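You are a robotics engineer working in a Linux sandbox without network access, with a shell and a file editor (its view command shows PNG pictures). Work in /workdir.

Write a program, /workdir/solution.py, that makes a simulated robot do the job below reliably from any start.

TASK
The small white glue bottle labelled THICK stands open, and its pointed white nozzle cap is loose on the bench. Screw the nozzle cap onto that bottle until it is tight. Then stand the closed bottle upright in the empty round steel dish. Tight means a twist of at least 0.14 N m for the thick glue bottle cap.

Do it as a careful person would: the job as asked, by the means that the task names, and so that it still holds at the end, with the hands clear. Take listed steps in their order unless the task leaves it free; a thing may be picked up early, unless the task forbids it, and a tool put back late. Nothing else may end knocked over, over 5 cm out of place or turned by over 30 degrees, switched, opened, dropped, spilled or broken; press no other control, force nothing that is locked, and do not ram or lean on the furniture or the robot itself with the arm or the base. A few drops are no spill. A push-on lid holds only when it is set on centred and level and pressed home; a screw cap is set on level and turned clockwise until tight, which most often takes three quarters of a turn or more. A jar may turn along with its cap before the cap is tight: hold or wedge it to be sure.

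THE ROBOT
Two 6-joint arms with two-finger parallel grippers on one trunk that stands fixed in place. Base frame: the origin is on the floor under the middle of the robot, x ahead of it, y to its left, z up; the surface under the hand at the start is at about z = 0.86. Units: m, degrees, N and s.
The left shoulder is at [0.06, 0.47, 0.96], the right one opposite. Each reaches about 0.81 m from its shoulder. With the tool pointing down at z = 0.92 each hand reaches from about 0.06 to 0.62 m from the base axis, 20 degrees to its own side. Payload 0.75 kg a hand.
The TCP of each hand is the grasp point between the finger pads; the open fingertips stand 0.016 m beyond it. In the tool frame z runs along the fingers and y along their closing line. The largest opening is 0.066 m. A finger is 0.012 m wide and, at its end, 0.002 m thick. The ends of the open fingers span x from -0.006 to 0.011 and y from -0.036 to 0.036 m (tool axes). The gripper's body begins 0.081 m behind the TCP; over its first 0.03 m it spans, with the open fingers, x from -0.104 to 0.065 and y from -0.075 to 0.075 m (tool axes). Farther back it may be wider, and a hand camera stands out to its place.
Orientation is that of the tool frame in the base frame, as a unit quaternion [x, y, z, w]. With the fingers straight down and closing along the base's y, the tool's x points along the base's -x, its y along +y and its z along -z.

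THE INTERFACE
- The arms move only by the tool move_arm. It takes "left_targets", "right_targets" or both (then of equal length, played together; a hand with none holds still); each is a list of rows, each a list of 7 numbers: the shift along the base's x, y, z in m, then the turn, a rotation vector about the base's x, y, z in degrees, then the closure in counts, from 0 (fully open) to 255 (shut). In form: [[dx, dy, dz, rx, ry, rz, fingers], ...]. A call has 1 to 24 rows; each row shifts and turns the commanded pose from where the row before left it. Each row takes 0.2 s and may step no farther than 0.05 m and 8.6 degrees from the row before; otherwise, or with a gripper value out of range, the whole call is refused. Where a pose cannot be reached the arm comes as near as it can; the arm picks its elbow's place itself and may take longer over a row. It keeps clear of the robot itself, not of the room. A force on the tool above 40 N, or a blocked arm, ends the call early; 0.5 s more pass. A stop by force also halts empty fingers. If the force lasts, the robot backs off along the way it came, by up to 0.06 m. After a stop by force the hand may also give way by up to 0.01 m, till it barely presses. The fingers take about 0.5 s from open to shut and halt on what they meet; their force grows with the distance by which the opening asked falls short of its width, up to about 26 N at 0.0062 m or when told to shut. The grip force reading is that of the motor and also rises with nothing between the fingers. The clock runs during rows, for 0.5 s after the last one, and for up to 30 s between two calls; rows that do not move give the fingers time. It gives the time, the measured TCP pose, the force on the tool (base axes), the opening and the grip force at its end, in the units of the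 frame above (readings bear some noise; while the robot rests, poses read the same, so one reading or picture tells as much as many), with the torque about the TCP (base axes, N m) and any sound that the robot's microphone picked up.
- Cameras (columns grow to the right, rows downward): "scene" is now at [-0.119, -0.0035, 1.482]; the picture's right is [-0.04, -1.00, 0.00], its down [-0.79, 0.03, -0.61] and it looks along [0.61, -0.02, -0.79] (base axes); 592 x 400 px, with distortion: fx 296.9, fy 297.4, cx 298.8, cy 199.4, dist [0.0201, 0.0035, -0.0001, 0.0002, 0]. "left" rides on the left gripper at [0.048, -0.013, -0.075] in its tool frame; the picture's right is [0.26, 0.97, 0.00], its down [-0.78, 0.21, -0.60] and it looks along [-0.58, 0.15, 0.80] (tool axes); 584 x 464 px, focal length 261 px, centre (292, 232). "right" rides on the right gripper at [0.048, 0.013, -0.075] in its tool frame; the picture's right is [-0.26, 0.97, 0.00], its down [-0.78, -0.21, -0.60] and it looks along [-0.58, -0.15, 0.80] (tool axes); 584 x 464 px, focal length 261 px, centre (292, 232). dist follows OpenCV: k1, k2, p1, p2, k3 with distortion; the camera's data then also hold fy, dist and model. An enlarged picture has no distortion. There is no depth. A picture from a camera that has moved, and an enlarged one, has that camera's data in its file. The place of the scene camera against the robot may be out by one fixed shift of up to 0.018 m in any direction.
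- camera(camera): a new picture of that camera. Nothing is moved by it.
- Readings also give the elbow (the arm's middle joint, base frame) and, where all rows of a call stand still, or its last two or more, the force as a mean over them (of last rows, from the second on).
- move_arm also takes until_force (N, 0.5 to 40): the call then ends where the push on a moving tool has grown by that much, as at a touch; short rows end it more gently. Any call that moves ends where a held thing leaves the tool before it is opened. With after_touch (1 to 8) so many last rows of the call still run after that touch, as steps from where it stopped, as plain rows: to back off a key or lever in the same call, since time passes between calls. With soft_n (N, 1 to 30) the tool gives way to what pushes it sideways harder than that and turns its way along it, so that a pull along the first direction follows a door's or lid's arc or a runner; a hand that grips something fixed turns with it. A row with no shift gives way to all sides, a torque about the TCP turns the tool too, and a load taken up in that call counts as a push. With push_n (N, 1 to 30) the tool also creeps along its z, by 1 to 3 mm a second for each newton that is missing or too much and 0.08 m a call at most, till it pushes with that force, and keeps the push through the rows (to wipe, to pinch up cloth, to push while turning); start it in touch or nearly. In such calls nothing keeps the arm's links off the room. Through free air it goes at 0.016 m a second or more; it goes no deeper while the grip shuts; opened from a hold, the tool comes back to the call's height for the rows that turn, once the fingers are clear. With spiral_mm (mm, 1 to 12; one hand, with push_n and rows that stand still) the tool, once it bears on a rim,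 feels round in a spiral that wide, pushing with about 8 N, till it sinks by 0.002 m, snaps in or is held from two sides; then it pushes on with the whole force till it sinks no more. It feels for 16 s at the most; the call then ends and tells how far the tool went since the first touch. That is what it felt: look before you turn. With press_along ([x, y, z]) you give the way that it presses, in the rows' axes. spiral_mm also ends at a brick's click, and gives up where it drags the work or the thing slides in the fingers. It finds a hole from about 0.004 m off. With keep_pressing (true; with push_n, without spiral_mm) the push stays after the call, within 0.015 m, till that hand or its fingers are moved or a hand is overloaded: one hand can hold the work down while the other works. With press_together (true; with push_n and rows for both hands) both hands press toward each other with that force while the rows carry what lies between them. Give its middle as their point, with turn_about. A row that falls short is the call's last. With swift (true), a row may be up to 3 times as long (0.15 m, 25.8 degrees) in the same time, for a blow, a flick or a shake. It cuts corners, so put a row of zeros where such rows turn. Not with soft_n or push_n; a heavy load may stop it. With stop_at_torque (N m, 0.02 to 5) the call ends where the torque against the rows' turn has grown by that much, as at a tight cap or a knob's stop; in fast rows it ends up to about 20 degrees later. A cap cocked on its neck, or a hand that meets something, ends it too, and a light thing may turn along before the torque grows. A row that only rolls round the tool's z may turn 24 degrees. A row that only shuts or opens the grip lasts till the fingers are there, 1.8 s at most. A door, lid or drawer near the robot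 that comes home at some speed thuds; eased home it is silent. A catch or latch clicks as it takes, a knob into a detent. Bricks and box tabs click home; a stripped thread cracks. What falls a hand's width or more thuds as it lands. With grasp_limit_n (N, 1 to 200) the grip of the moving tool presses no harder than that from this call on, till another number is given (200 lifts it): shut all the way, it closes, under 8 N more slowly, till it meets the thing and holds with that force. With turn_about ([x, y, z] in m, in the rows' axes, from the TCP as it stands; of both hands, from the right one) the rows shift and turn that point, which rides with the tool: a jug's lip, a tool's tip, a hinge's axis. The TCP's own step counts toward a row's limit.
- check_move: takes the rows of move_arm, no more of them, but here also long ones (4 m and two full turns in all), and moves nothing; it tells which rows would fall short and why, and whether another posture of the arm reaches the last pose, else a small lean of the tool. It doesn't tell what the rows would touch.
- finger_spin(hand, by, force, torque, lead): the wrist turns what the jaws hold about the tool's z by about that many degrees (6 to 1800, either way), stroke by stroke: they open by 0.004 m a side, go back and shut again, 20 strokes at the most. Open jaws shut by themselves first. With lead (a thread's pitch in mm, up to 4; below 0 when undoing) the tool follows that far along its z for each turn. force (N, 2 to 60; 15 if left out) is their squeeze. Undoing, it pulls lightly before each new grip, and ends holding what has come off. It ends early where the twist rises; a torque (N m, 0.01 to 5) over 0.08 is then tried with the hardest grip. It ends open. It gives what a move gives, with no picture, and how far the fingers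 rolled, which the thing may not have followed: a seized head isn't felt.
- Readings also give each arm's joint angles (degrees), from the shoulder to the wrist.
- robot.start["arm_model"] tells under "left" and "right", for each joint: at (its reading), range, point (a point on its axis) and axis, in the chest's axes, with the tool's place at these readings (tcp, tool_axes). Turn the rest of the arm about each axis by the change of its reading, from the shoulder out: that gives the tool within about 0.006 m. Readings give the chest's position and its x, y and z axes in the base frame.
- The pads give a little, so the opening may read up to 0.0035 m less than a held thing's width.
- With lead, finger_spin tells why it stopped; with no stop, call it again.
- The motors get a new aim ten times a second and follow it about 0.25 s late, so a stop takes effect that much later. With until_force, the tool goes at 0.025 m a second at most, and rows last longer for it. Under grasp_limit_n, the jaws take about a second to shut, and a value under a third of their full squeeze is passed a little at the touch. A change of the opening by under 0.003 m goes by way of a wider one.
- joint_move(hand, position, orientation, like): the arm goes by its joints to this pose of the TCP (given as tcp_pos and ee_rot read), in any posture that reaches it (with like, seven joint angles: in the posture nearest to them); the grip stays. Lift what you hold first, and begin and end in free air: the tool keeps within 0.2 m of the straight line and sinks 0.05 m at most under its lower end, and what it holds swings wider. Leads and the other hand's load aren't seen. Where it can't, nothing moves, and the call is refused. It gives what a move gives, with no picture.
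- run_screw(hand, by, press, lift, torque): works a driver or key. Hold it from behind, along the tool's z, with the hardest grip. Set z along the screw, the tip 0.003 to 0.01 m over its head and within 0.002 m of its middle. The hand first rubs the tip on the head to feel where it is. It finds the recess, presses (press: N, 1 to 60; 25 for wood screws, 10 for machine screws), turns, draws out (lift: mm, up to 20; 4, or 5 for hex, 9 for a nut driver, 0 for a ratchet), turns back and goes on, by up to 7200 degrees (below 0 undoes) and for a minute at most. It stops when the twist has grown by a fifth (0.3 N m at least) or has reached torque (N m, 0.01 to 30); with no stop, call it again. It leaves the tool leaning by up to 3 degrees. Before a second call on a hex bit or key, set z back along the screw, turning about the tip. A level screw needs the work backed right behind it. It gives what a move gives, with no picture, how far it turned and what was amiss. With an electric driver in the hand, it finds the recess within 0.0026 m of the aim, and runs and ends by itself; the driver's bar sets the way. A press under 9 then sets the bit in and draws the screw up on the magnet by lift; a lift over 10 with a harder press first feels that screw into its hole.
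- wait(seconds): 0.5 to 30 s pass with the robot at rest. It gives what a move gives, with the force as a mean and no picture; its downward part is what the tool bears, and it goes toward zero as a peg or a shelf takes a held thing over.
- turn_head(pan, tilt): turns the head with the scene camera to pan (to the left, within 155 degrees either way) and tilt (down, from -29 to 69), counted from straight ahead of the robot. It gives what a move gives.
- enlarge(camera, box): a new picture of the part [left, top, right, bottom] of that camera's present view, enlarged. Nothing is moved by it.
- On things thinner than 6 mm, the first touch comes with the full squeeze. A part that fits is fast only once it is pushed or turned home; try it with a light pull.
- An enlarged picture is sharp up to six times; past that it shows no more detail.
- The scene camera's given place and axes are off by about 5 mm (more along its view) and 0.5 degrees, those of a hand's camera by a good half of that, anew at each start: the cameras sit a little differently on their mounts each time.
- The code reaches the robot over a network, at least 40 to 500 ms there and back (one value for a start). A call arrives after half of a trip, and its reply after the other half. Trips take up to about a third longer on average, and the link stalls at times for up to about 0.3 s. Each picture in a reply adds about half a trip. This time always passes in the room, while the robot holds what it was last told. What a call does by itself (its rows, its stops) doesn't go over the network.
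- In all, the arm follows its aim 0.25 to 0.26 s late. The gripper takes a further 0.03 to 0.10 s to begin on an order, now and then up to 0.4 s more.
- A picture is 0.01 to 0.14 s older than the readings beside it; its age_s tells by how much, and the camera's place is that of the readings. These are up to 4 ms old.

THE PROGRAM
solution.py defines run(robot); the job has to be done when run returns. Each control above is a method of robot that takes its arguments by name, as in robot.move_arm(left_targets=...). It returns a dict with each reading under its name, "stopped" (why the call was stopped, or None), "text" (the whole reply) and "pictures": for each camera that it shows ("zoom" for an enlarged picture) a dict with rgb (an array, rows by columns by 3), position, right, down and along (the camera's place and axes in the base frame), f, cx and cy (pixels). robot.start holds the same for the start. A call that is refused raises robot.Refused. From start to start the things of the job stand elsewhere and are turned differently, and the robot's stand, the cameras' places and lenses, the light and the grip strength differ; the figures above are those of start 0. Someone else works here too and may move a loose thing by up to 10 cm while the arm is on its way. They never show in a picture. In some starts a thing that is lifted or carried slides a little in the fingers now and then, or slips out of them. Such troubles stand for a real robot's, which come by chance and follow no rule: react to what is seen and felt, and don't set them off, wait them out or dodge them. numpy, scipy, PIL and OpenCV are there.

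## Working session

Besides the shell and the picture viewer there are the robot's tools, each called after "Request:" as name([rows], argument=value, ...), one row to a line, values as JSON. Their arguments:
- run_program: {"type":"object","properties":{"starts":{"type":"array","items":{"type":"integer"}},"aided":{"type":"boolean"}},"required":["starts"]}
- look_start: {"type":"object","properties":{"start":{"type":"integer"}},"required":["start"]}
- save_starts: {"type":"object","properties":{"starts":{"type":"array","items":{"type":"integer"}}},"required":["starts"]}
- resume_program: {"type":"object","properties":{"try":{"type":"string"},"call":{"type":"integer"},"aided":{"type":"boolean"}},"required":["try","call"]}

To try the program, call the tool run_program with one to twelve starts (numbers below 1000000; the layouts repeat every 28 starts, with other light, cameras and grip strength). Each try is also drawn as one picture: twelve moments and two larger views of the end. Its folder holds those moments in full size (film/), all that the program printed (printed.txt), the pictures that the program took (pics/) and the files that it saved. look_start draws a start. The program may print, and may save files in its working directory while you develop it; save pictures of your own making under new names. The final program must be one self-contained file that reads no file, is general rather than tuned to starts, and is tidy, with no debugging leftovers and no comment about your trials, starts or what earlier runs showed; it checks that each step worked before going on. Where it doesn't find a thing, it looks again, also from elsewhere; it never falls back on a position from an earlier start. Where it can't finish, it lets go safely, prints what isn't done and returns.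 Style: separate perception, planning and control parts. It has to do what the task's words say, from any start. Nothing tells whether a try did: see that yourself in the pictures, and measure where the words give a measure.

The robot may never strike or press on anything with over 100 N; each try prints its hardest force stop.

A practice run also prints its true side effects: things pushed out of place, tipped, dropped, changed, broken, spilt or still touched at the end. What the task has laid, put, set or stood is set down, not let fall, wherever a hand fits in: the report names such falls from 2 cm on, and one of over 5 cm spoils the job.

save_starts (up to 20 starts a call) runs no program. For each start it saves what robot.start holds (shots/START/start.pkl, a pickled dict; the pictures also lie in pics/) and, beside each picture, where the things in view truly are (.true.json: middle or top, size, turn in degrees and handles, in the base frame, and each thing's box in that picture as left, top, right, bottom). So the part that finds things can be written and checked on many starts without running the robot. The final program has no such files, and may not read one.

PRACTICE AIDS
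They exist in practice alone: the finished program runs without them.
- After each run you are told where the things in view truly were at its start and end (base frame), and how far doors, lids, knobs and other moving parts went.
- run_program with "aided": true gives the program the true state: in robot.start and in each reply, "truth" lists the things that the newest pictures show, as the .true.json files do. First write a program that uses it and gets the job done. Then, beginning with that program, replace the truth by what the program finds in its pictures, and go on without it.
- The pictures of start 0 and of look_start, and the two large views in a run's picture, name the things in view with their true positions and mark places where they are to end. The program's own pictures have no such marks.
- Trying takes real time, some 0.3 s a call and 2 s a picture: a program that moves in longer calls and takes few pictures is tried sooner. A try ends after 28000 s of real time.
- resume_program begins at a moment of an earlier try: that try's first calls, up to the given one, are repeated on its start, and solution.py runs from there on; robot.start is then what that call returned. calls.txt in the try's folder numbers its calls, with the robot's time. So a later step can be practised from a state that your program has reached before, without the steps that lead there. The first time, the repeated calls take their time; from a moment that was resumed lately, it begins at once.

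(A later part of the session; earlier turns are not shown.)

```bash
cd /workdir && cat src/a_geo.py src/b_perc.py
```

```text
"""Screw the nozzle cap onto the glue bottle, then stand the closed bottle in the steel dish."""
from dataclasses import dataclass, replace
from itertools import chain as chained, product

import cv2
import numpy as np
from scipy.spatial import ConvexHull
from scipy.spatial.transform import Rotation

UP = np.array([0.0, 0.0, 1.0])
BENCH_Z = 0.86
FULL_OPENING = 0.066


class Failure(Exception):
    """A step did not work."""


# ======================================================================================
# Geometry
# ======================================================================================

def unit(v):
    return v / np.linalg.norm(v)


def skew(v):
    return np.array([[0, -v[2], v[1]], [v[2], 0, -v[0]], [-v[1], v[0], 0]])


def turn(vector):
    """Rotation matrix of a rotation vector in radians."""
    angle = np.linalg.norm(vector)
    if angle < 1e-12:
        return np.eye(3)
    k = skew(np.asarray(vector) / angle)
    return np.eye(3) + np.sin(angle) * k + (1 - np.cos(angle)) * k @ k


def turn_vector(matrix):
    return Rotation.from_matrix(matrix).as_rotvec()


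def yaw(degrees):
    return turn(np.radians(degrees) * UP)


def angle_between(a, b):
    return np.degrees(np.arctan2(np.linalg.norm(np.cross(a, b)), a @ b))


def turn_onto(a, b):
    """The shortest rotation that takes direction a to direction b."""
    normal = np.cross(a, b)
    return turn(normal / (np.linalg.norm(normal) + 1e-12) * np.radians(angle_between(a, b)))


def frame_about(axis, toward):
    """Axes with z along `axis` and x as near to `toward` as can be."""
    x = toward - axis * (toward @ axis)
    x = unit(x if np.linalg.norm(x) > 1e-9 else np.cross(axis, [0.3, 0.5, 0.8]))
    return np.column_stack([x, np.cross(axis, x), axis])


def tool_axes(heading, pitch):
    """Fingers along `heading`, `pitch` degrees below level, closing level, camera underneath."""
    h, p = np.radians([heading, pitch])
    z = np.array([np.cos(h) * np.cos(p), np.sin(h) * np.cos(p), -np.sin(p)])
    y = np.array([-np.sin(h), np.cos(h), 0.0])
    return np.column_stack([np.cross(y, z), y, z])


def on_bench(point, height=0.0):
    return np.array([point[0], point[1], BENCH_Z + height])


def level_distance(a, b):
    return float(np.hypot(a[0] - b[0], a[1] - b[1]))


class Chain:
    """Kinematics of one arm, from the robot's own arm model."""

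    def __init__(self, model, chest):
        self.index = [i for i, axis in enumerate(model["axis"]) if np.linalg.norm(axis) > 0.5]
        self.zero = np.radians(model["at"])[self.index]
        self.axes = np.array([unit(np.array(model["axis"][i])) for i in self.index])
        self.points = np.array(model["point"])[self.index] + chest
        self.limits = np.radians(model["range"])[self.index]
        self.tcp = np.array(model["tcp"]) + chest
        self.tool = Rotation.from_matrix(np.array(model["tool_axes"]).T).as_matrix()
        self.shoulder = self.points[1]
        links = np.diff([*self.points[[1, 2, 4]], self.tcp], axis=0)
        self.upper_arm, self.forearm, self.hand_length = np.linalg.norm(links, axis=1)
        self.crank = np.arctan2(np.cross(UP, links[0]) @ self.axes[1], links[0][2]) - self.zero[1]
        self.mirror = np.sign(self.axes[0][2])

    def forward(self, q):
        """TCP position, tool axes and the Jacobian at the TCP."""
        rot, shift, axes, points = np.eye(3), np.zeros(3), [], []
        for axis, point, angle in zip(self.axes, self.points, q - self.zero):
            axes.append(rot @ axis)
            points.append(rot @ point + shift)
            rot = rot @ turn(axis * angle)
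            shift = points[-1] - rot @ point
        tcp = rot @ self.tcp + shift
        return tcp, rot @ self.tool, np.vstack([np.cross(axes, tcp - points).T, np.transpose(axes)])

    def inverse(self, position, axes, seed):
        """Joint angles near `seed` for a pose, and the error that is left (m)."""
        q, weight = np.array(seed), np.repeat([1.0, 0.2], 3)
        for _ in range(40):
            p, r, jacobian = self.forward(q)
            error = weight * np.r_[position - p, turn_vector(axes @ r.T)]
            if np.linalg.norm(error) < 1e-5:
                break
            jacobian = weight[:, None] * jacobian
            step = jacobian.T @ np.linalg.solve(jacobian @ jacobian.T + 2e-5 * np.eye(6), error)
            q = np.clip(q + step / max(1.0, np.abs(step).max() / 0.4), *self.limits.T)
        return q, float(np.linalg.norm(error))

    def posture(self, position, axes):
        """Joint angles for a pose with the elbow up and the wrist bent forward, or None."""
        wrist = position - self.hand_length * axes[:, 2] - self.shoulder
        a, b, c = self.upper_arm, self.forearm, np.linalg.norm(wrist)
        if not 0.1 < c < a + b:
            return None
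        heading, lean = np.arctan2(wrist[1], wrist[0]), np.arccos(wrist[2] / c)
        shoulder = lean - np.arccos((a * a + c * c - b * b) / (2 * a * c)) - self.crank
        lean += np.arccos((b * b + c * c - a * a) / (2 * b * c))
        m = (turn(heading * UP) @ turn([0, lean, 0])).T @ axes
        roll, bend, spin = np.arctan2(m[1, 2], m[0, 2]), np.arccos(min(m[2, 2], 1)), np.arctan2(m[2, 1], -m[2, 0])
        return np.array([self.mirror * heading, shoulder, lean - shoulder, self.mirror * roll, bend,
                         self.mirror * spin])


class Solid:
    """A solid of revolution. The profile lists (radius, height, drawn) in mm from the foot up;
    a drawn ring shows as a line even inside the outline."""

    def __init__(self, name, profile, anchor):
        profile = np.array(profile, float)
        self.name, self.anchor = name, anchor
        self.r, self.z, self.drawn = profile[:, 0] / 1000, profile[:, 1] / 1000, profile[:, 2] > 0
        self.height, self.radius = self.z.max(), self.r.max()
        self.size = max(self.height, 2 * self.radius)
        section = cv2.fillPoly(np.zeros((1000, 1000), np.uint8), [np.int32(profile[:, :2] * 10) + [0, 2]], 1)
        self._section = cv2.erode(section, np.ones((3, 3), np.uint8)) > 0

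    def _hides(self, points, eye):
        rays = eye - points
        rays /= np.linalg.norm(rays, axis=1)[:, None]
        steps = np.r_[np.linspace(0.0005, 0.01, 12), np.linspace(0.012, 0.07, 24)]
        x, y, z = (points[:, None] + steps[None, :, None] * rays[:, None]).T * 10000
        row, column = np.clip([z + 2.5, np.hypot(x, y) + 0.5], 0, 999).astype(int)
        return self._section[row, column].any(axis=0)

    def hull(self, pose):
        """Points round the solid."""
        frame = frame_about(pose.axis, UP)
        ring = np.array([frame @ yaw(a)[:, 0] for a in range(0, 360, 45)])
        return np.vstack([pose.at(z) + r * ring for r, z in zip(self.r, self.z) if r > 0])

    def edges(self, foot, axis, eye, step=0.0008):
        """Points and tangents of the lines that an eye sees."""
        frame = frame_about(axis, eye - foot)
        e = (eye - foot) @ frame
        dr, dz = np.diff(self.r), np.diff(self.z)
        points, tangents = [], []
        for i, (r, z) in enumerate(zip(self.r[:-1], self.z[:-1])):
            cos = (r + dr[i] / dz[i] * (e[2] - z)) / max(e[0], 1e-6) if dz[i] > 1e-5 else 1.0
            if abs(cos) < 1:
                seen = np.hypot(dr[i], dz[i]) * e[0] / np.hypot(e[0], e[2] - z)
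                count = max(1, round(seen / step))
                t = (np.arange(count)[:, None] + 0.5) / count
                for sin in np.sqrt(1 - cos * cos) * np.array([1, -1]):
                    along = np.array([dr[i] * cos, dr[i] * sin, dz[i]])
                    points.append([r * cos, r * sin, z] + t * along)
                    tangents.append(np.tile(unit(along), (count, 1)))
            if i > 0:
                count = max(8, int(2 * np.pi * r / step))
                a = (np.arange(count) + 0.5) * 2 * np.pi / count
                below, above = (dz[k] * (e[0] * np.cos(a) - r) > dr[k] * (e[2] - z) for k in (i - 1, i))
                convex = dr[i - 1] * dz[i] - dz[i - 1] * dr[i] > 1e-12
                a = a[((below != above) & convex) | (below & above & self.drawn[i])]
                points.append(np.c_[r * np.cos(a), r * np.sin(a), np.full(len(a), z)])
                tangents.append(np.c_[-np.sin(a), np.cos(a), 0 * a])
        points, tangents = np.vstack(points), np.vstack(tangents)
        shown = ~self._hides(points, e)
        return foot + points[shown] @ frame.T, tangents[shown] @ frame.T


BODY_PROFILE = [(0, 0, 0), (13.2, 0, 0), (15.45, 2.35, 0), (15.45, 15.4, 1), (15.45, 41.8, 0),
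                (14.0, 45.9, 0), (6.21, 48.4, 1)]
CAP_PROFILE = [(8.88, 0, 0), (8.74, 14.69, 1), (4.02, 14.69, 1), (2.82, 26, 0), (2.22, 41.53, 0),
               (1.67, 42.64, 0), (0, 42.64, 0)]
BOTTLE = Solid("bottle", BODY_PROFILE + [(6.21, 57.5, 1), (4.9, 57.5, 1), (0, 57.5, 0)], 0.04)
CAP = Solid("cap", [(0, 0, 0)] + CAP_PROFILE, 0.015)
BODY = Solid("body", BODY_PROFILE + [(0, 48.4, 0)], 0.03)
CAP_SEAT = 0.0494
CLOSED = Solid("closed bottle", BODY_PROFILE + [(r, z + 1000 * CAP_SEAT, drawn)
                                                for r, z, drawn in [(6.21, 0, 0)] + CAP_PROFILE], 0.045)
DISH = Solid("dish", [(0, 0, 0), (30.5, 0, 0), (43.5, 17.2, 1), (41.3, 19.5, 1), (29.5, 3, 1), (0, 3, 0)], 0.015)


@dataclass
class Pose:
    """Where a solid is: the middle of its foot, and its axis."""
    foot: np.ndarray
    axis: np.ndarray

    def at(self, height):
        return self.foot + height * self.axis

    def out_of(self, origin, axes):
        return Pose(origin + axes @ self.foot, axes @ self.axis)

    def within(self, origin, axes):
        return Pose((self.foot - origin) @ axes, self.axis @ axes)

    @property
    def tilt(self):
        return angle_between(self.axis, UP)

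    @property
    def upright(self):
        return self.tilt < 30


def resting(solid, spot, axis=UP):
    """The pose of a solid that stands on a spot or, with a level axis, lies across it."""
    if axis[2] > 0.8:
        return Pose(spot, UP)
    return Pose(spot + solid.radius * UP - solid.anchor * axis, axis)


# One finger in the tool's axes (mm), with y counted from half the opening.
FINGER_LINES = np.array([[(7.5, -0.13, 15.4), (-1.48, -0.18, 15.29)],
                         [(-1.48, -0.18, 15.29), (-9.89, 2.14, -8.03)],
                         [(7.73, 0.69, 17.99), (12.97, 11.95, -8.03)]]) / 1000
FINGER_HULL = np.array([(-1.5, 0, 15.4), (9.7, 0, 15.4), (-1.5, 1.5, 15.4), (9.0, 1.8, 15.4),
                        (-23, 5, -45), (21, 4, -45), (-23, 28, -45), (21, 28, -45)]) / 1000
PAD_MIDDLE = np.array([0.004, 0, 0.008])


def box_points(low, high):
    """Points that fill a box given in mm."""
    ticks = [np.linspace(a, b, int(np.ceil((b - a) / 20)) + 1) for a, b in zip(low, high)]
    return np.stack(np.meshgrid(*ticks), axis=-1).reshape(-1, 3) / 1000


FINGER_POINTS = np.vstack([FINGER_HULL[:4] + t * (FINGER_HULL[4:] - FINGER_HULL[:4]) for t in np.linspace(0, 1.5, 7)])
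GRIPPER_POINTS = np.vstack([box_points((-35, -75, -125), (30, 75, -81)),
                            box_points((-104, -22, -125), (-50, 22, -85)),
                            box_points((41, -25, -94), (65, 25, -70))])


def on_both_fingers(points, opening):
    return [(points + [0, opening / 2, 0]) * [1, side, 1] for side in (1, -1)]


# ======================================================================================
# Perception: fitting shapes to pictures
# ======================================================================================

class View:
    """An undistorted picture with the pose of its camera."""

    def __init__(self, picture, eye=None, axes=None):
        self.image = picture["rgb"].astype(np.float32)
        self.size = np.array(self.image.shape[1::-1])
        self.f = float(picture["f"])
        self.centre = np.array([picture["cx"], picture["cy"]]) - 0.5
        self.eye, self.axes = (eye, axes) if eye is not None else camera_pose(picture)
        self.screens = []
        self._slopes = {}

    def project(self, points):
        local = (points - self.eye) @ self.axes
        return self.centre + self.f * local[..., :2] / np.maximum(local[..., 2:], 1e-3)

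    def sample(self, pixels, image=None):
        pixels = pixels.astype(np.float32)
        return cv2.remap(self.image if image is None else image, pixels[..., 0], pixels[..., 1],
                         cv2.INTER_LINEAR, borderMode=cv2.BORDER_REPLICATE)

    def shows(self, points):
        """Which points lie in the picture and not behind a screen (a convex hull)."""
        pixels = self.project(points)
        shown = ((pixels > 2) & (pixels < self.size - 3)).all(axis=1)
        for planes in self.screens:
            at_eye = planes[:, :3] @ self.eye + planes[:, 3] - 0.0005
            rate = (points - self.eye) @ planes[:, :3].T
            crossing = -at_eye / np.where(np.abs(rate) < 1e-12, 1e-12, rate)
            enter = np.where(rate < 0, crossing, 0).max(axis=1)
            leave = np.where(rate >= 0, crossing, 1).min(axis=1)
            shown &= enter > np.minimum(leave, 1)
        return shown

    def normals(self, points, tangents):
        pixels = self.project(points)
        along = self.project(points + 1e-4 * tangents) - pixels
        along /= np.linalg.norm(along, axis=1)[:, None] + 1e-12
        return pixels, np.c_[along[:, 1], -along[:, 0]]

    def motion_rows(self, points, normals, pivot):
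        """How far each point moves along its normal (px) per shift and per turn about a pivot."""
        local = (points - self.eye) @ self.axes
        depth = local[:, 2:]
        rate = self.f * np.c_[normals / depth, -(normals * local[:, :2]).sum(axis=1)[:, None] / depth ** 2]
        rate = rate @ self.axes.T
        return np.c_[rate, np.cross(points - pivot, rate)]

    def nearest_edges(self, pixels, normals, reach):
        """Distance along each normal to the likeliest edge, and a weight for its strength."""
        offsets = np.arange(-reach - 1, reach + 1.01, 0.5)
        line = pixels[:, None] + offsets[None, :, None] * normals[:, None]
        aside = np.c_[-normals[:, 1], normals[:, 0]][:, None]
        colour = sum(self.sample(line + s * aside) for s in (-1.5, 0, 1.5)) / 3
        ahead, behind, offsets = colour[:, 4:], colour[:, :-4], offsets[2:-2]
        change = (ahead - behind) / (cv2.blur((ahead + behind) / 2, (9, 1)) + 12)
        strength = np.hypot(change.mean(axis=2), 1.5 * (change[..., 2] - change[..., 0]))
        left, mid, right = strength[:, :-2], strength[:, 1:-1], strength[:, 2:]
        offsets = offsets[1:-1]
        merit = np.sqrt(mid) * np.exp(-0.5 * (offsets / (0.8 * reach)) ** 2) * ((mid >= left) & (mid > right))
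        best = np.arange(len(pixels)), merit.argmax(axis=1)
        found = merit[best] > 0
        fine = 0.25 * (left[best] - right[best]) / np.minimum(left[best] - 2 * mid[best] + right[best], -1e-6)
        return offsets[best[1]] + fine * found, np.clip((mid[best] - 0.03) / 0.12, 0, 1) * found

    def line_match(self, pixels, normals, blur):
        """For each row of pixels, how well edges across the normals run through them (-1 to 1)."""
        if blur not in self._slopes:
            soft = cv2.GaussianBlur(self.image, (0, 0), blur)
            level = cv2.GaussianBlur(self.image, (0, 0), blur + 2) + 12
            slopes = [cv2.Sobel(soft, cv2.CV_32F, *d) * (blur * 2.5 / 8) / level for d in ((1, 0), (0, 1))]
            self._slopes[blur] = np.dstack([c for s in slopes
                                            for c in (s.mean(axis=2), 1.5 * (s[..., 2] - s[..., 0]))])
        g = self.sample(pixels, self._slopes[blur])
        nx, ny = normals.astype(np.float32).T
        across = (g[..., 0] * nx + g[..., 2] * ny) ** 2 + (g[..., 1] * nx + g[..., 3] * ny) ** 2
        total = (g ** 2).sum(axis=-1)
        return ((2 * across - total) / (total + 0.12 ** 2)).mean(axis=-1)


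def camera_pose(picture):
    axes = np.column_stack([picture["right"], picture["down"], picture["along"]])
    return np.array(picture["position"], float), Rotation.from_matrix(axes).as_matrix()


def zoom_box(lens, eye, axes, point, radius):
    """The part of a camera's picture that shows a ball round a point."""
    height, width = lens["rgb"].shape[:2]
    local = (point - eye) @ axes
    depth = max(local[2], 0.02)
    share = np.clip(2 * lens["f"] * radius * np.linalg.norm(local) / depth ** 2 / height, 1 / 6, 1)
    half = share * np.array([width, height]) / 2
    middle = np.clip([lens["cx"], lens["cy"]] + lens["f"] * local[:2] / depth, half, [width, height] - half)
    return [int(round(v)) for v in (*(middle - half), *(middle + half))]


def best_shift(view, points, tangents, shifts, blur):
    """The shift with which a set of lines matches the picture best, and that match."""
    pixels, normals = view.normals(points, tangents)
    middle = points.mean(axis=0)
    moved = view.project(middle + shifts) - view.project(middle)
    match = np.concatenate([view.line_match(pixels + moved[i:i + 5000, None], normals, blur)
                            for i in range(0, len(moved), 5000)])
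    return float(match.max()), shifts[match.argmax()]


def coarse_shift(view, lines_at, middle, span, depth, blur=2.5):
    """Search across and along the line of sight; lines_at(shift) gives the lines to match."""
    distance = np.linalg.norm(middle - view.eye)
    frame = frame_about(unit(middle - view.eye), view.axes[:, 0])
    steps = np.arange(-span, span, 1.5 * blur * distance / view.f)
    across = np.stack(np.meshgrid(steps, steps), axis=-1).reshape(-1, 2) @ frame[:, :2].T
    layers = int(depth / distance / 0.04)
    results = [(-1.0, np.zeros(3))]
    for deeper in np.outer(np.arange(-layers, layers + 1) * 0.04 * distance, frame[:, 2]):
        points, tangents = lines_at(deeper)
        if len(points) >= 10:
            match, shift = best_shift(view, points, tangents, across, blur)
            results.append((match, deeper + shift))
    return max(results, key=lambda result: result[0])[1]


def robust_step(rows, offsets, weights, reach, prior, wanted):
    """The motion that brings lines onto their edges, with stray edges weighed down."""
    step = np.zeros(rows.shape[1])
    for i in range(6):
        scale = max(0.5, 0.5 * reach * 0.75 ** i)
        w = weights / (1 + ((offsets - rows @ step) / scale) ** 2) ** 2 / (4 * scale ** 2)
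        step = np.linalg.solve(rows.T @ (w[:, None] * rows) + np.diag(prior),
                               rows.T @ (w * offsets) + prior * wanted)
    return step, float(np.mean(np.sqrt(weights) * (np.abs(offsets - rows @ step) < 1.2)))


def visible_edges(view, solid, pose, step=0.0008):
    """Points and tangents of a solid's lines in a view, and what share of all its lines they are."""
    points, tangents = solid.edges(pose.foot, pose.axis, view.eye, step)
    shown = view.shows(points)
    return points[shown], tangents[shown], shown.mean()


def refine_pose(view, solid, pose, reaches=(12, 10, 8, 6, 4, 3, 3, 2, 2), tilt_sd=0.1):
    """Fit a solid's pose to the picture; also gives the share of its lines that lie on edges."""
    first_axis, quality = pose.axis, 0.0
    for reach in reaches:
        points, tangents, share = visible_edges(view, solid, pose)
        if share < 0.3:
            return pose, 0.0
        pixels, normals = view.normals(points, tangents)
        offsets, weights = view.nearest_edges(pixels, normals, reach)
        middle = pose.at(solid.anchor)
        step, quality = robust_step(view.motion_rows(points, normals, middle), offsets, weights, reach,
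                                    np.repeat([1e3, tilt_sd ** -2], 3),
                                    np.r_[0, 0, 0, np.cross(pose.axis, first_axis)])
        axis = unit(turn(step[3:]) @ pose.axis)
        pose = Pose(middle + step[:3] - solid.anchor * axis, axis)
    return pose, quality


def fit_pose(view, solid, guess, span, depth):
    """Find a solid within `span` across and `depth` along the line of sight from a guess."""
    shift = coarse_shift(view, lambda s: visible_edges(view, solid, Pose(guess.foot + s, guess.axis), 0.002)[:2],
                         guess.at(solid.anchor), span, depth)
    return refine_pose(view, solid, Pose(guess.foot + shift, guess.axis))


def fit_fingertips(view, opening):
    """In a view given in the tool's axes: how far the fingers seem shifted, and the fit's quality."""
    lines = np.vstack(on_both_fingers(FINGER_LINES, opening))
    t = np.linspace(0.06, 0.94, 14)[:, None]
    points = np.vstack([a + t * (b - a) for a, b in lines])
    tangents = np.repeat([unit(b - a) for a, b in lines], len(t), axis=0)
    shift = coarse_shift(view, lambda s: (points + s, tangents), points.mean(axis=0), 0.011, 0.012)
    quality = 0.0
    for reach in (8, 6, 4, 3, 2):
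        pixels, normals = view.normals(points + shift, tangents)
        offsets, weights = view.nearest_edges(pixels, normals, reach)
        rows = view.motion_rows(points + shift, normals, view.eye)[:, :3]
        step, quality = robust_step(rows, offsets, weights * view.shows(points + shift), reach,
                                    np.full(3, 1e3), np.zeros(3))
        shift = shift + step
    return shift, quality


# ======================================================================================
# Perception: calibration of the arms against things that stand on the bench
# ======================================================================================

class ArmModel:
    """Turns read joint angles into true poses: the joints' offsets and the camera's seat."""

    PRIOR_SD = np.r_[np.radians([1.5, 0.7, 0.7, 4, 1.5, 4]), [0.003] * 3, np.radians([0.3] * 3)]

    def __init__(self, side, start):
        self.chain = Chain(start["arm_model"][side], np.array(start["chest position"]))
        eye, view_axes = camera_pose(start["pictures"][side])
        axes = Rotation.from_quat(start[side + "_ee_rot"]).as_matrix()
        self.seat, self.seat_axes = (eye - start[side + "_tcp_pos"]) @ axes, axes.T @ view_axes
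        self.errors = np.zeros(12)
        self.finger_shift = None

    @property
    def offsets(self):
        return self.errors[:6]

    def camera_in_tool(self):
        return self.seat + self.errors[6:9], turn(self.errors[9:]) @ self.seat_axes

    def camera(self, q):
        position, axes, _ = self.chain.forward(q + self.offsets)
        eye, view_axes = self.camera_in_tool()
        return position + axes @ eye, axes @ view_axes


@dataclass
class Sighting:
    """An upright solid as one hand's camera saw it; sightings with one mark are of one place."""
    model: ArmModel
    q: np.ndarray
    solid: Solid
    pose: Pose
    mark: int


@dataclass
class Ray:
    """The scene camera's line of sight to a point at some height above a mark."""
    eye: np.ndarray
    direction: np.ndarray
    height: float
    mark: int


class Calibration:
    """Least squares over all that was seen, for both arms' errors, the bench's height, the scene
    camera's shift and the marks: places on the bench where something was seen to rest."""

    RISE, SCENE, MARKS = 24, 25, 28

    def __init__(self, models):
        self.models, self.sightings, self.rays, self.marks = list(models), [], [], []
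        self.rise, self.scene_shift, self.cost = 0.0, np.zeros(3), 0.0

    def place(self, mark, height=0.0):
        return on_bench(self.marks[mark], self.rise + height)

    def _place_rows(self, mark, columns):
        rows = np.zeros((3, columns))
        rows[0, self.MARKS + 2 * mark] = rows[1, self.MARKS + 2 * mark + 1] = rows[2, self.RISE] = 1
        return rows

    def _sighting_rows(self, sighting, columns):
        model, solid = sighting.model, sighting.solid
        tcp, axes, jacobian = model.chain.forward(sighting.q + model.offsets)
        eye, view_axes = model.camera(sighting.q)
        pose = sighting.pose.out_of(eye, view_axes)
        point = pose.at(solid.anchor)
        rows = np.vstack([-self._place_rows(sighting.mark, columns), np.zeros((2, columns))])
        arm = 12 * self.models.index(model)
        rows[:3, arm:arm + 12] = np.c_[jacobian[:3] - skew(point - tcp) @ jacobian[3:], axes,
                                       -skew(point - eye) @ axes]
        rows[3:, arm:arm + 12] = (-skew(pose.axis) @ np.c_[jacobian[3:], np.zeros((3, 3)), axes])[:2]
        error = np.r_[point - self.place(sighting.mark, solid.anchor), pose.axis[:2]]
        distance = np.linalg.norm(point - eye)
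        sd = np.array([0.0003, 0.0003, 0.0004 + 0.0005 * distance ** 2 / solid.height])
        weight = np.zeros((5, 5))
        weight[:3, :3] = frame_about(unit(point - eye), UP).T / sd[:, None]
        weight[3:, 3:] = np.eye(2) / (0.002 + 0.0012 * distance / solid.height)
        return weight @ rows, weight @ error

    def _ray_rows(self, ray, columns):
        weight = frame_about(ray.direction, UP).T[:2] / 0.003
        rows = self._place_rows(ray.mark, columns) - np.eye(3, columns, self.SCENE)
        return weight @ rows, weight @ (self.place(ray.mark, ray.height) - ray.eye - self.scene_shift)

    def _prior_rows(self, columns):
        sd = np.r_[ArmModel.PRIOR_SD, ArmModel.PRIOR_SD, 0.002, [0.01] * 3]
        values = np.r_[self.models[0].errors, self.models[1].errors, self.rise, self.scene_shift]
        rows, errors = [np.eye(len(sd), columns) / sd[:, None]], [values / sd]
        for i, model in enumerate(self.models):
            if model.finger_shift is not None:
                block = np.zeros((3, columns))
                block[:, 12 * i + 6:12 * i + 12] = np.c_[np.eye(3), -skew(PAD_MIDDLE - model.seat)]
                rows.append(block / 0.0003)
                errors.append((block[:, :len(values)] @ values + model.finger_shift) / 0.0003)
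        return rows, errors

    def solve(self):
        columns = self.MARKS + 2 * len(self.marks)
        for _ in range(6):
            rows, errors = self._prior_rows(columns)
            self.cost = float(sum(e @ e for e in errors))
            for block, error in ([self._sighting_rows(s, columns) for s in self.sightings]
                                 + [self._ray_rows(ray, columns) for ray in self.rays]):
                self.cost += float(error @ error)
                damping = (1 + (error / 4) ** 2) ** -0.25
                rows.append(block * damping[:, None])
                errors.append(error * damping)
            step = -np.linalg.lstsq(np.vstack(rows), np.concatenate(errors), rcond=None)[0]
            for i, model in enumerate(self.models):
                model.errors = model.errors + step[12 * i:12 * i + 12]
            self.rise = self.rise + step[self.RISE]
            self.scene_shift = self.scene_shift + step[self.SCENE:self.MARKS]
            self.marks = [mark + shift for mark, shift in zip(self.marks, step[self.MARKS:].reshape(-1, 2))]

    def add_ray(self, eye, point):
        """A new mark under a point that the scene camera sees from `eye`."""
        self.marks.append(point[:2])
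        self.rays.append(Ray(eye - self.scene_shift, unit(point - eye), point[2] - BENCH_Z, len(self.marks) - 1))
        return len(self.marks) - 1

    def add_sighting(self, model, q, solid, pose, mark):
        """Take in a sighting (pose in the camera's axes) and give its mark: `mark` if the thing
        can still be at that place, a new one if it has moved, None if it isn't upright on the bench."""
        before = self.marks, self.rise, self.scene_shift, self.cost, [m.errors for m in self.models]
        for candidate in ([] if mark is None else [mark]) + [len(self.marks)]:
            if candidate == len(self.marks):
                self.marks = self.marks + [pose.out_of(*model.camera(q)).at(solid.anchor)[:2]]
            self.sightings.append(Sighting(model, q, solid, pose, candidate))
            self.solve()
            if self.cost - before[3] < 45:
                return candidate
            self.sightings.pop()
            self.marks, self.rise, self.scene_shift, self.cost, errors = before
            for arm, error in zip(self.models, errors):
                arm.errors = error
        return None

    def knows(self, model):
        return any(sighting.model is model for sighting in self.sightings)
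```

```bash
cd /workdir && cat src/b_scene.py src/c_plan.py
```

```text
# ======================================================================================
# Perception: the things on the bench
# ======================================================================================

def ruddiness(colours):
    """High on wood, near zero on white, steel and black."""
    return (colours[..., 0] - colours[..., 2]) / (colours[..., 0] + colours[..., 2] + 20)


def bench_grid(xs, ys):
    return np.stack(np.meshgrid(xs, ys, [BENCH_Z], indexing="ij"), axis=-1)[:, :, 0]


def find_strip(view):
    """The front and the back edge (x) of the bare wooden strip of the bench."""
    xs = np.arange(0.1, 0.8, 0.003)
    colours = np.median(view.sample(view.project(bench_grid(xs, np.arange(-0.3, 0.3, 0.01)))), axis=1)
    redness = colours[:, 0] - colours[:, 2]
    count, labels = cv2.connectedComponents(np.uint8(redness > 0.45 * np.percentile(redness, 85))[None])
    if count < 2:
        raise Failure("the bench is not in view")
    return xs[labels[0] == 1 + np.bincount(labels[0])[1:].argmax()][[0, -1]]


def pale_patches(view, front, back):
    """Middle and radius of each patch on or by the strip that is paler than the wood."""
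    strip = bench_grid(np.arange(front, back, 0.01), np.arange(-1, 1, 0.01)).reshape(-1, 3)
    strip = strip[view.shows(strip)]
    if len(strip) < 20:
        return []
    wood = np.median(view.sample(view.project(strip)[None])[0], axis=0)
    image = cv2.GaussianBlur(view.image, (0, 0), 1.0)
    pale = (ruddiness(image) < 0.62 * ruddiness(wood)) & (image[..., 2] > 0.95 * wood[2])
    pale = cv2.morphologyEx(np.uint8(pale), cv2.MORPH_CLOSE, np.ones((9, 9), np.uint8))
    patches = []
    for left, top, width, height, area in cv2.connectedComponentsWithStats(pale)[2][1:]:
        ray = view.axes @ np.r_[([left + width / 2, top + height / 2] - view.centre) / view.f, 1]
        middle = view.eye + ray * (BENCH_Z + 0.02 - view.eye[2]) / min(ray[2], -0.01)
        pixel = np.linalg.norm(middle - view.eye) / view.f
        if area * pixel ** 2 > 0.006 ** 2 and front - 0.03 < middle[0] < back + 0.12:
            patches.append((on_bench(middle), min(0.6 * max(width, height) * pixel, 0.1)))
    return patches


@dataclass
class Find:
    """A solid at rest on a spot of the bench, and how well it matches a view."""
    match: float
    view: View
    solid: Solid
    spot: np.ndarray
    axis: np.ndarray


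def search_bench(view, solid, spot, axes, span, blur):
    """The best match for a solid that rests within `span` of a spot, along one of the axes."""
    steps = np.arange(-span, span, 1.2 * blur * np.linalg.norm(spot - view.eye) / view.f)
    shifts = bench_grid(steps, steps).reshape(-1, 3) - BENCH_Z * UP
    best = Find(-1.0, view, solid, spot, axes[0])
    for axis in axes:
        points, tangents, share = visible_edges(view, solid, resting(solid, spot, axis), solid.size / 30)
        if share > 0.8:
            match, shift = best_shift(view, points, tangents, shifts, blur)
            if match > best.match:
                best = Find(match, view, solid, spot + shift, axis)
    return best


def find_resting(view, solid, spot, span, upright):
    """Search round a spot for a standing or a lying solid, first coarsely, then finely."""
    def axes(middle, degrees):
        return [UP] if upright else [yaw(d) @ middle for d in degrees]

    rough = search_bench(view, solid, spot, axes(np.array([1.0, 0, 0]), range(0, 360, 12)), span, 2.2)
    return search_bench(view, solid, rough.spot, axes(rough.axis, range(-8, 9, 2)), 0.005, 1.3)


@dataclass
class Thing:
    """One of the job's things; while it rests where it was seen, it has a mark of the calibration."""
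    solid: Solid
    pose: Pose
    mark: int = None

    @property
    def spot(self):
        return on_bench(self.pose.at(self.solid.anchor))


class World:
    """The bench and the things on it, as the cameras have shown them."""

    SHAPES = {"dish": [DISH], "bottle": [BOTTLE, CLOSED], "cap": [CAP]}
    FOUND, FITTED = 0.5, 0.5

    def __init__(self, robot, hands):
        self.robot, self.hands = robot, hands
        self.lenses = dict(robot.start["pictures"])
        self.calibration = Calibration(hand.model for hand in hands)
        self.things, self.edge_marks = {}, []

    @property
    def strip(self):
        return [self.calibration.place(mark)[0] for mark in self.edge_marks]

    @property
    def closed(self):
        return "bottle" in self.things and self.things["bottle"].solid is CLOSED

    @property
    def missing(self):
        return [name for name in self.SHAPES if name not in self.things and not (name == "cap" and self.closed)]

    def _enlarge(self, camera, eye, axes, point, radius):
        box = zoom_box(self.lenses[camera], eye, axes, point, radius)
        return self.robot.enlarge(camera=camera, box=box)["pictures"]["zoom"]

    def _scene_pose(self):
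        eye, axes = camera_pose(self.lenses["scene"])
        return eye + self.calibration.scene_shift, axes

    def scene_view(self, point, radius):
        return View(self._enlarge("scene", *self._scene_pose(), point, radius), *self._scene_pose())

    def hand_view(self, hand, point, radius):
        """A hand camera's view round a point."""
        view = View(self._enlarge(hand.side, *hand.camera, point, radius), *hand.camera)
        for other in self.hands:
            position, axes = other.pose
            view.screens += [ConvexHull(position + finger @ axes.T).equations
                             for finger in on_both_fingers(FINGER_HULL, other.width)]
        return view

    def read_scene(self):
        """Take a whole scene picture, as is needed after each turn of the head."""
        self.lenses["scene"] = self.robot.camera(camera="scene")["pictures"]["scene"]
        if not self.edge_marks:
            view = View(self.lenses["scene"], *self._scene_pose())
            self.edge_marks = [self.calibration.add_ray(view.eye, on_bench([x, 0])) for x in find_strip(view)]

    def measure_fingers(self, hand, opening):
        """Find where a hand's camera sits against its empty fingers."""
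        model = hand.model
        picture = self._enlarge(hand.side, model.seat, model.seat_axes, PAD_MIDDLE, 0.033)
        shift, quality = fit_fingertips(View(picture, model.seat, model.seat_axes), opening)
        if quality > self.FITTED:
            model.finger_shift = shift
            self.calibration.solve()

    def _best_find(self, views, solids, upright):
        finds = [find_resting(view, solid, spot, radius + 0.015, upright)
                 for view in views for spot, radius in pale_patches(view, *self.strip) for solid in solids]
        return max((find for find in finds if find.match > self.FOUND), key=lambda find: find.match, default=None)

    def _settle(self, thing, find, from_scene):
        thing.pose = resting(find.solid, find.spot, find.axis)
        thing.mark = self.calibration.add_ray(find.view.eye, thing.pose.at(find.solid.anchor)) if from_scene else None
        return thing

    def search(self, views, from_scene):
        """Look for the things that are still missing, standing or else lying."""
        for name, solids in self.SHAPES.items():
            if name in self.missing:
                find = self._best_find(views, solids, True)
                if find is None and name != "dish":
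                    find = self._best_find(views, solids, False)
                if find is not None:
                    self.things[name] = self._settle(Thing(find.solid, None), find, from_scene)

    def has_moved(self, thing):
        """Whether the scene camera shows a thing at another place; if so, that place is taken over."""
        find = self._best_find([self.scene_view(thing.spot, 0.14)], [thing.solid], thing.pose.upright)
        moved = find is not None and level_distance(find.spot, thing.spot) > 0.012
        if moved:
            self._settle(thing, find, True)
        return moved

    def fit(self, hand, solid, guess, spans):
        """A solid's pose near a guess as a hand's camera sees it."""
        for span in spans:
            view = self.hand_view(hand, guess.at(solid.height / 2), solid.size / 2 + span)
            if hand.load is not None and hand.load.solid is not solid:
                view.screens.append(ConvexHull(hand.load.solid.hull(hand.load.pose.out_of(*hand.pose))).equations)
            pose, quality = fit_pose(view, solid, guess, span, min(span, 0.03))
            if quality > self.FITTED:
                return pose
        raise Failure(f"the {hand.side} camera does not show the {solid.name} where it should be")

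    def sight(self, hand, thing):
        """Measure a resting thing with a hand's camera; if it stands, this also calibrates the arm."""
        spans = (0.015, 0.05) if self.calibration.knows(hand.model) else (0.05, 0.07)
        thing.pose = self.fit(hand, thing.solid, thing.pose, spans)
        if thing.pose.upright:
            seen = thing.pose.within(*hand.camera)
            thing.mark = self.calibration.add_sighting(hand.model, hand.q, thing.solid, seen, thing.mark)
        else:
            thing.mark = None
        for other in self.things.values():
            if other.mark is not None:
                other.pose = resting(other.solid, self.calibration.place(other.mark), other.pose.axis)

    def sight_load(self, hand, spans=(0.006, 0.02)):
        """Measure anew how a hand holds its load. A picture tells the direction better than the
        distance, so the known distance still counts unless the load has clearly slid."""
        load = hand.load
        pose = self.fit(hand, load.solid, load.pose.out_of(*hand.pose), spans).within(*hand.pose)
        seen, known = pose.at(load.stance.grip.height), load.pose.at(load.stance.grip.height)
        ray = unit(seen - hand.model.camera_in_tool()[0])
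        farther = (known - seen) @ ray
        load.pose = Pose(pose.foot + 0.7 * (abs(farther) < 0.003) * farther * ray, pose.axis)


# ======================================================================================
# Planning
# ======================================================================================

@dataclass
class Grip:
    """Where the fingers take a thing: the point at `height` on its axis comes to `spot` in the tool."""
    height: float
    spot: np.ndarray
    width: float
    force: float
    standoff: float

    @property
    def opening(self):
        return self.width + 0.025


HARDEST = 200
CAP_GRIP = Grip(0.0085, np.array([0.0015, 0, 0.0095]), 0.0177, HARDEST, 0.08)
TOP_GRIP = replace(CAP_GRIP, height=CAP_GRIP.height + CAP_SEAT + 0.0005, spot=np.array([0.003, 0, 0.0095]))
BODY_GRIP = Grip(0.033, np.array([0.004, 0, 0.004]), 0.031, 16, 0.1)
COUNTER_GRIP = Grip(0.022, np.array([0.004, 0, -0.003]), 0.031, HARDEST, 0.11)


@dataclass
class Stance:
    """How a hand stands to a thing: at slant 0 the fingers point along `side`, square to the thing's
    axis, and at slant 90 along the axis toward the foot. Ease runs from 0 (barely possible) to 1."""
    hand: "Hand"
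    grip: Grip
    side: np.ndarray
    slant: float
    ease: float = 0.0

    def tool_pose(self, pose, back=0.0):
        axes = frame_about(pose.axis, self.side) @ tool_axes(0, self.slant)
        return pose.at(self.grip.height) - axes @ (self.grip.spot + back * UP), axes


@dataclass
class Load:
    """What a hand holds: its pose is in the tool's axes."""
    solid: Solid
    pose: Pose
    stance: Stance
    width: float

    def tool_pose(self, stance, goal):
        """The pose of the tool, close to a stance, that puts the load at a goal."""
        axes = stance.tool_pose(goal)[1]
        axes = turn_onto(axes @ self.pose.axis, goal.axis) @ axes
        return goal.at(stance.grip.height) - axes @ self.pose.at(stance.grip.height), axes


def comfort(chain, q):
    """How far a posture is from a stretched elbow, a straight wrist and the joints' limits (1: far)."""
    if q is None:
        return -1.0
    to_limit = np.degrees(min((q - chain.limits[:, 0]).min(), (chain.limits[:, 1] - q).min()))
    return min(1.0, (np.degrees(q[2]) - 20) / 40, (np.degrees(q[4]) - 10) / 30, to_limit / 15)


def joint_line(start, end):
    """Postures from one to another, a small step apart."""
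    count = int(np.ceil(max(np.max(np.abs(end - start) / np.radians([2.5, 2.5, 3, 6, 6, 7])), 1)))
    return [start + (end - start) * (i + 1) / count for i in range(count)]


class Planner:
    """Chooses stances, places and routes that the arms can reach and that touch nothing."""

    # All that lies behind the wooden strip is taken for a wall of this height.
    WALL_HEIGHT = 0.125
    EASY, POSSIBLE = 0.7, 0.25
    STANDING_SLANTS = (90, 75, 60, 45)
    ERECTING_SLANTS = (45, 40, 50, 135, 130, 140)

    def __init__(self, world):
        self.world = world

    def obstacles(self, apart_from=None):
        """The resting things as (spot, radius, top), but for those that cover a spot."""
        cylinders = []
        for thing in self.world.things.values():
            radius, height = ((thing.solid.radius, thing.solid.height) if thing.pose.upright
                              else (0.65 * thing.solid.height, 2 * thing.solid.radius))
            if apart_from is None or level_distance(thing.spot, apart_from) > radius:
                cylinders.append((thing.spot, radius, BENCH_Z + height))
        return cylinders

    def clearance(self, points, obstacles):
        x, y, z = points.T
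        gaps = [np.maximum(self.world.strip[1] - x, z - BENCH_Z - self.WALL_HEIGHT)]
        gaps += [np.maximum(np.hypot(x - spot[0], y - spot[1]) - radius, z - top) for spot, radius, top in obstacles]
        return float(np.min(gaps))

    def ease(self, stance, pose):
        """How easily a hand comes up to a thing in a stance, and how little its wrist must twist."""
        chain, obstacles = stance.hand.chain, self.obstacles(pose.at(stance.grip.height))
        fingers = np.vstack(on_both_fingers(FINGER_POINTS, stance.grip.opening))
        ease = 1.0
        for back in (0.0, stance.grip.standoff):
            position, axes = stance.tool_pose(pose, back)
            q = chain.posture(position, axes)
            ease = min(ease, comfort(chain, q))
            if ease < 0:
                return ease
            body = position + GRIPPER_POINTS @ axes.T
            gap = min(self.clearance(np.vstack([body, position + fingers @ axes.T]), obstacles),
                      1.5 * (body[:, 2].min() - BENCH_Z))
            ease = min(ease, gap / 0.025)
        return ease - 0.02 * (abs(q[3]) + 0.5 * abs(q[5]))

    def best_stance(self, hand, grip, slant, pose):
        sides = [yaw(d)[:, 0] for d in range(0, 360, 15)] if pose.upright else [UP, -UP]
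        stances = [Stance(hand, grip, side, slant) for side in sides]
        for stance in stances:
            stance.ease = self.ease(stance, pose)
        return max(stances, key=lambda stance: stance.ease)

    def free_spots(self, thing=None):
        """Spots well inside the strip with room for a hand round them."""
        front, back = self.world.strip
        spots = bench_grid(np.arange(front + 0.09, back - 0.06, 0.02), np.arange(-0.36, 0.37, 0.02)).reshape(-1, 3)
        others = [other for other in self.world.things.values() if other is not thing]
        return [spot for spot in spots
                if all(level_distance(spot, other.spot) > other.solid.size / 2 + 0.055 for other in others)]

    def capping_stance(self, hand, spot):
        """The stance for setting the cap on a bottle, with the wrist wound back; its ease is that of the whole turn."""
        neck, grip = Pose(spot + BOTTLE.height * UP, UP), replace(CAP_GRIP, standoff=0.025)
        stances = [Stance(hand, grip, yaw(hand.bearing(spot) + d)[:, 0], 90) for d in (90, 30, -30, -90)]
        return replace(stances[0], ease=min(self.ease(stance, neck) for stance in stances))

    def working_spots(self, hand, thing):
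        """Free spots for a thing: first those where a hand can cap a bottle with ease, the nearest first."""
        def cost(spot):
            return (max(0.85 - self.capping_stance(hand, spot).ease, 0) + level_distance(spot, hand.chain.shoulder) / 2
                    + level_distance(spot, thing.spot) + abs(spot[0] - np.mean(self.world.strip)) / 2)

        return sorted((spot for spot in self.free_spots(thing) if level_distance(spot, thing.spot) > 0.03), key=cost)

    def erectable_poses(self, hands, thing, spots):
        """Lying poses on some spots from which a hand can stand a thing up."""
        grip = CAP_GRIP if thing.solid is CAP else BODY_GRIP
        for spot, degrees in product(spots, range(0, 360, 30)):
            pose = resting(thing.solid, spot, yaw(degrees)[:, 0])
            if any(self.best_stance(hand, grip, slant, pose).ease > 0.5
                   for hand, slant in product(hands, self.ERECTING_SLANTS)):
                yield pose

    def transfer(self, hands, thing, goals):
        """The stance in which to take a thing, and the first of the goals that it is easy to bring it to."""
        grip = CAP_GRIP if thing.solid is CAP else BODY_GRIP
        goals = iter(goals)
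        first = next(goals, None)
        if first is None:
            return None
        slants = self.STANDING_SLANTS if thing.pose.upright else self.ERECTING_SLANTS if first.upright else (0, 180)
        takes = [self.best_stance(hand, grip, slant, thing.pose) for hand in hands for slant in slants]
        takes = [take for take in takes if take.ease > self.POSSIBLE]
        enough = min(self.EASY, max((take.ease for take in takes), default=1) - 0.05)
        best_ease, best = self.POSSIBLE, None
        for goal in chained([first], goals) if takes else ():
            for take in takes:
                ease = min(take.ease, self.best_stance(take.hand, grip, take.slant, goal).ease)
                if ease > best_ease + 0.02:
                    best_ease, best = ease, (take, goal)
            if best_ease >= enough:
                break
        return best

    def twisting_stances(self, turner, holder):
        """Where to hold the bottle aslant in the air, so that one hand turns the cap and the other holds the body."""
        middle = np.mean(self.world.strip)
        options = []
        for x, y, heading, pitch in product((middle, middle - 0.03), (0.03, 0.0, -0.03), (70, 60), (55, 50)):
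            axis = -tool_axes(heading, pitch)[:, 2]
            pose = Pose(np.array([x, y, BENCH_Z + 0.105]) - 0.068 * axis, axis)
            hold = Stance(holder, COUNTER_GRIP, np.array([0, -axis[2], axis[1]]), 0)
            turning = Stance(turner, replace(TOP_GRIP, standoff=0.0), UP, 90)
            q = turner.chain.posture(*turning.tool_pose(pose))
            if q is not None:
                turning.side = turn(axis * (np.radians(120) + q[5])) @ UP
                ease = min(self.ease(hold, pose), self.ease(turning, pose))
                options.append((ease - 2 * (middle - x), pose, turning, hold))
        ease, *plan = max(options, key=lambda option: option[0], default=(0,))
        if ease < self.POSSIBLE:
            raise Failure("the hands cannot meet over the bench")
        return plan

    def route(self, hand, position, axes):
        """True joint angles to a pose: up, across at the lowest level that is clear, and down."""
        chain, (start, start_axes) = hand.chain, hand.pose
        here, there = hand.q + hand.model.offsets, chain.posture(position, axes)
        if comfort(chain, there) < -0.2:
            raise Failure(f"a place is out of the {hand.side} hand's reach")
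        points = np.vstack([GRIPPER_POINTS, *on_both_fingers(FINGER_POINTS, hand.width)]
                           + ([hand.load.solid.hull(hand.load.pose)] if hand.load else []))
        obstacles, wanted = self.obstacles(), 0.02 if hand.load else 0.035

        def raised(q, point, point_axes, level):
            higher = chain.posture(np.r_[point[:2], level], point_axes) if level > point[2] else None
            return higher if comfort(chain, higher) > 0 else q

        def gap(q):
            tcp, tool, _ = chain.forward(q)
            cloud = tcp + points @ tool.T
            return min(self.clearance(cloud, obstacles), cloud[:, 2].min() - BENCH_Z)

        up, over, best_gap, best = here, there, 0.003, None
        for level in np.arange(min(start[2], position[2]), BENCH_Z + 0.3, 0.012):
            up, over = raised(up, start, start_axes, level), raised(over, position, axes, level)
            least = min(gap(q) for q in [up] + joint_line(up, over))
            if least > best_gap + 0.002:
                best_gap, best = least, [here, up, over, there]
            if best_gap >= wanted:
                break
        if best is None:
            raise Failure(f"the {hand.side} hand has no clear way")
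        return [q for a, b in zip(best, best[1:]) if a is not b for q in joint_line(a, b)]
```

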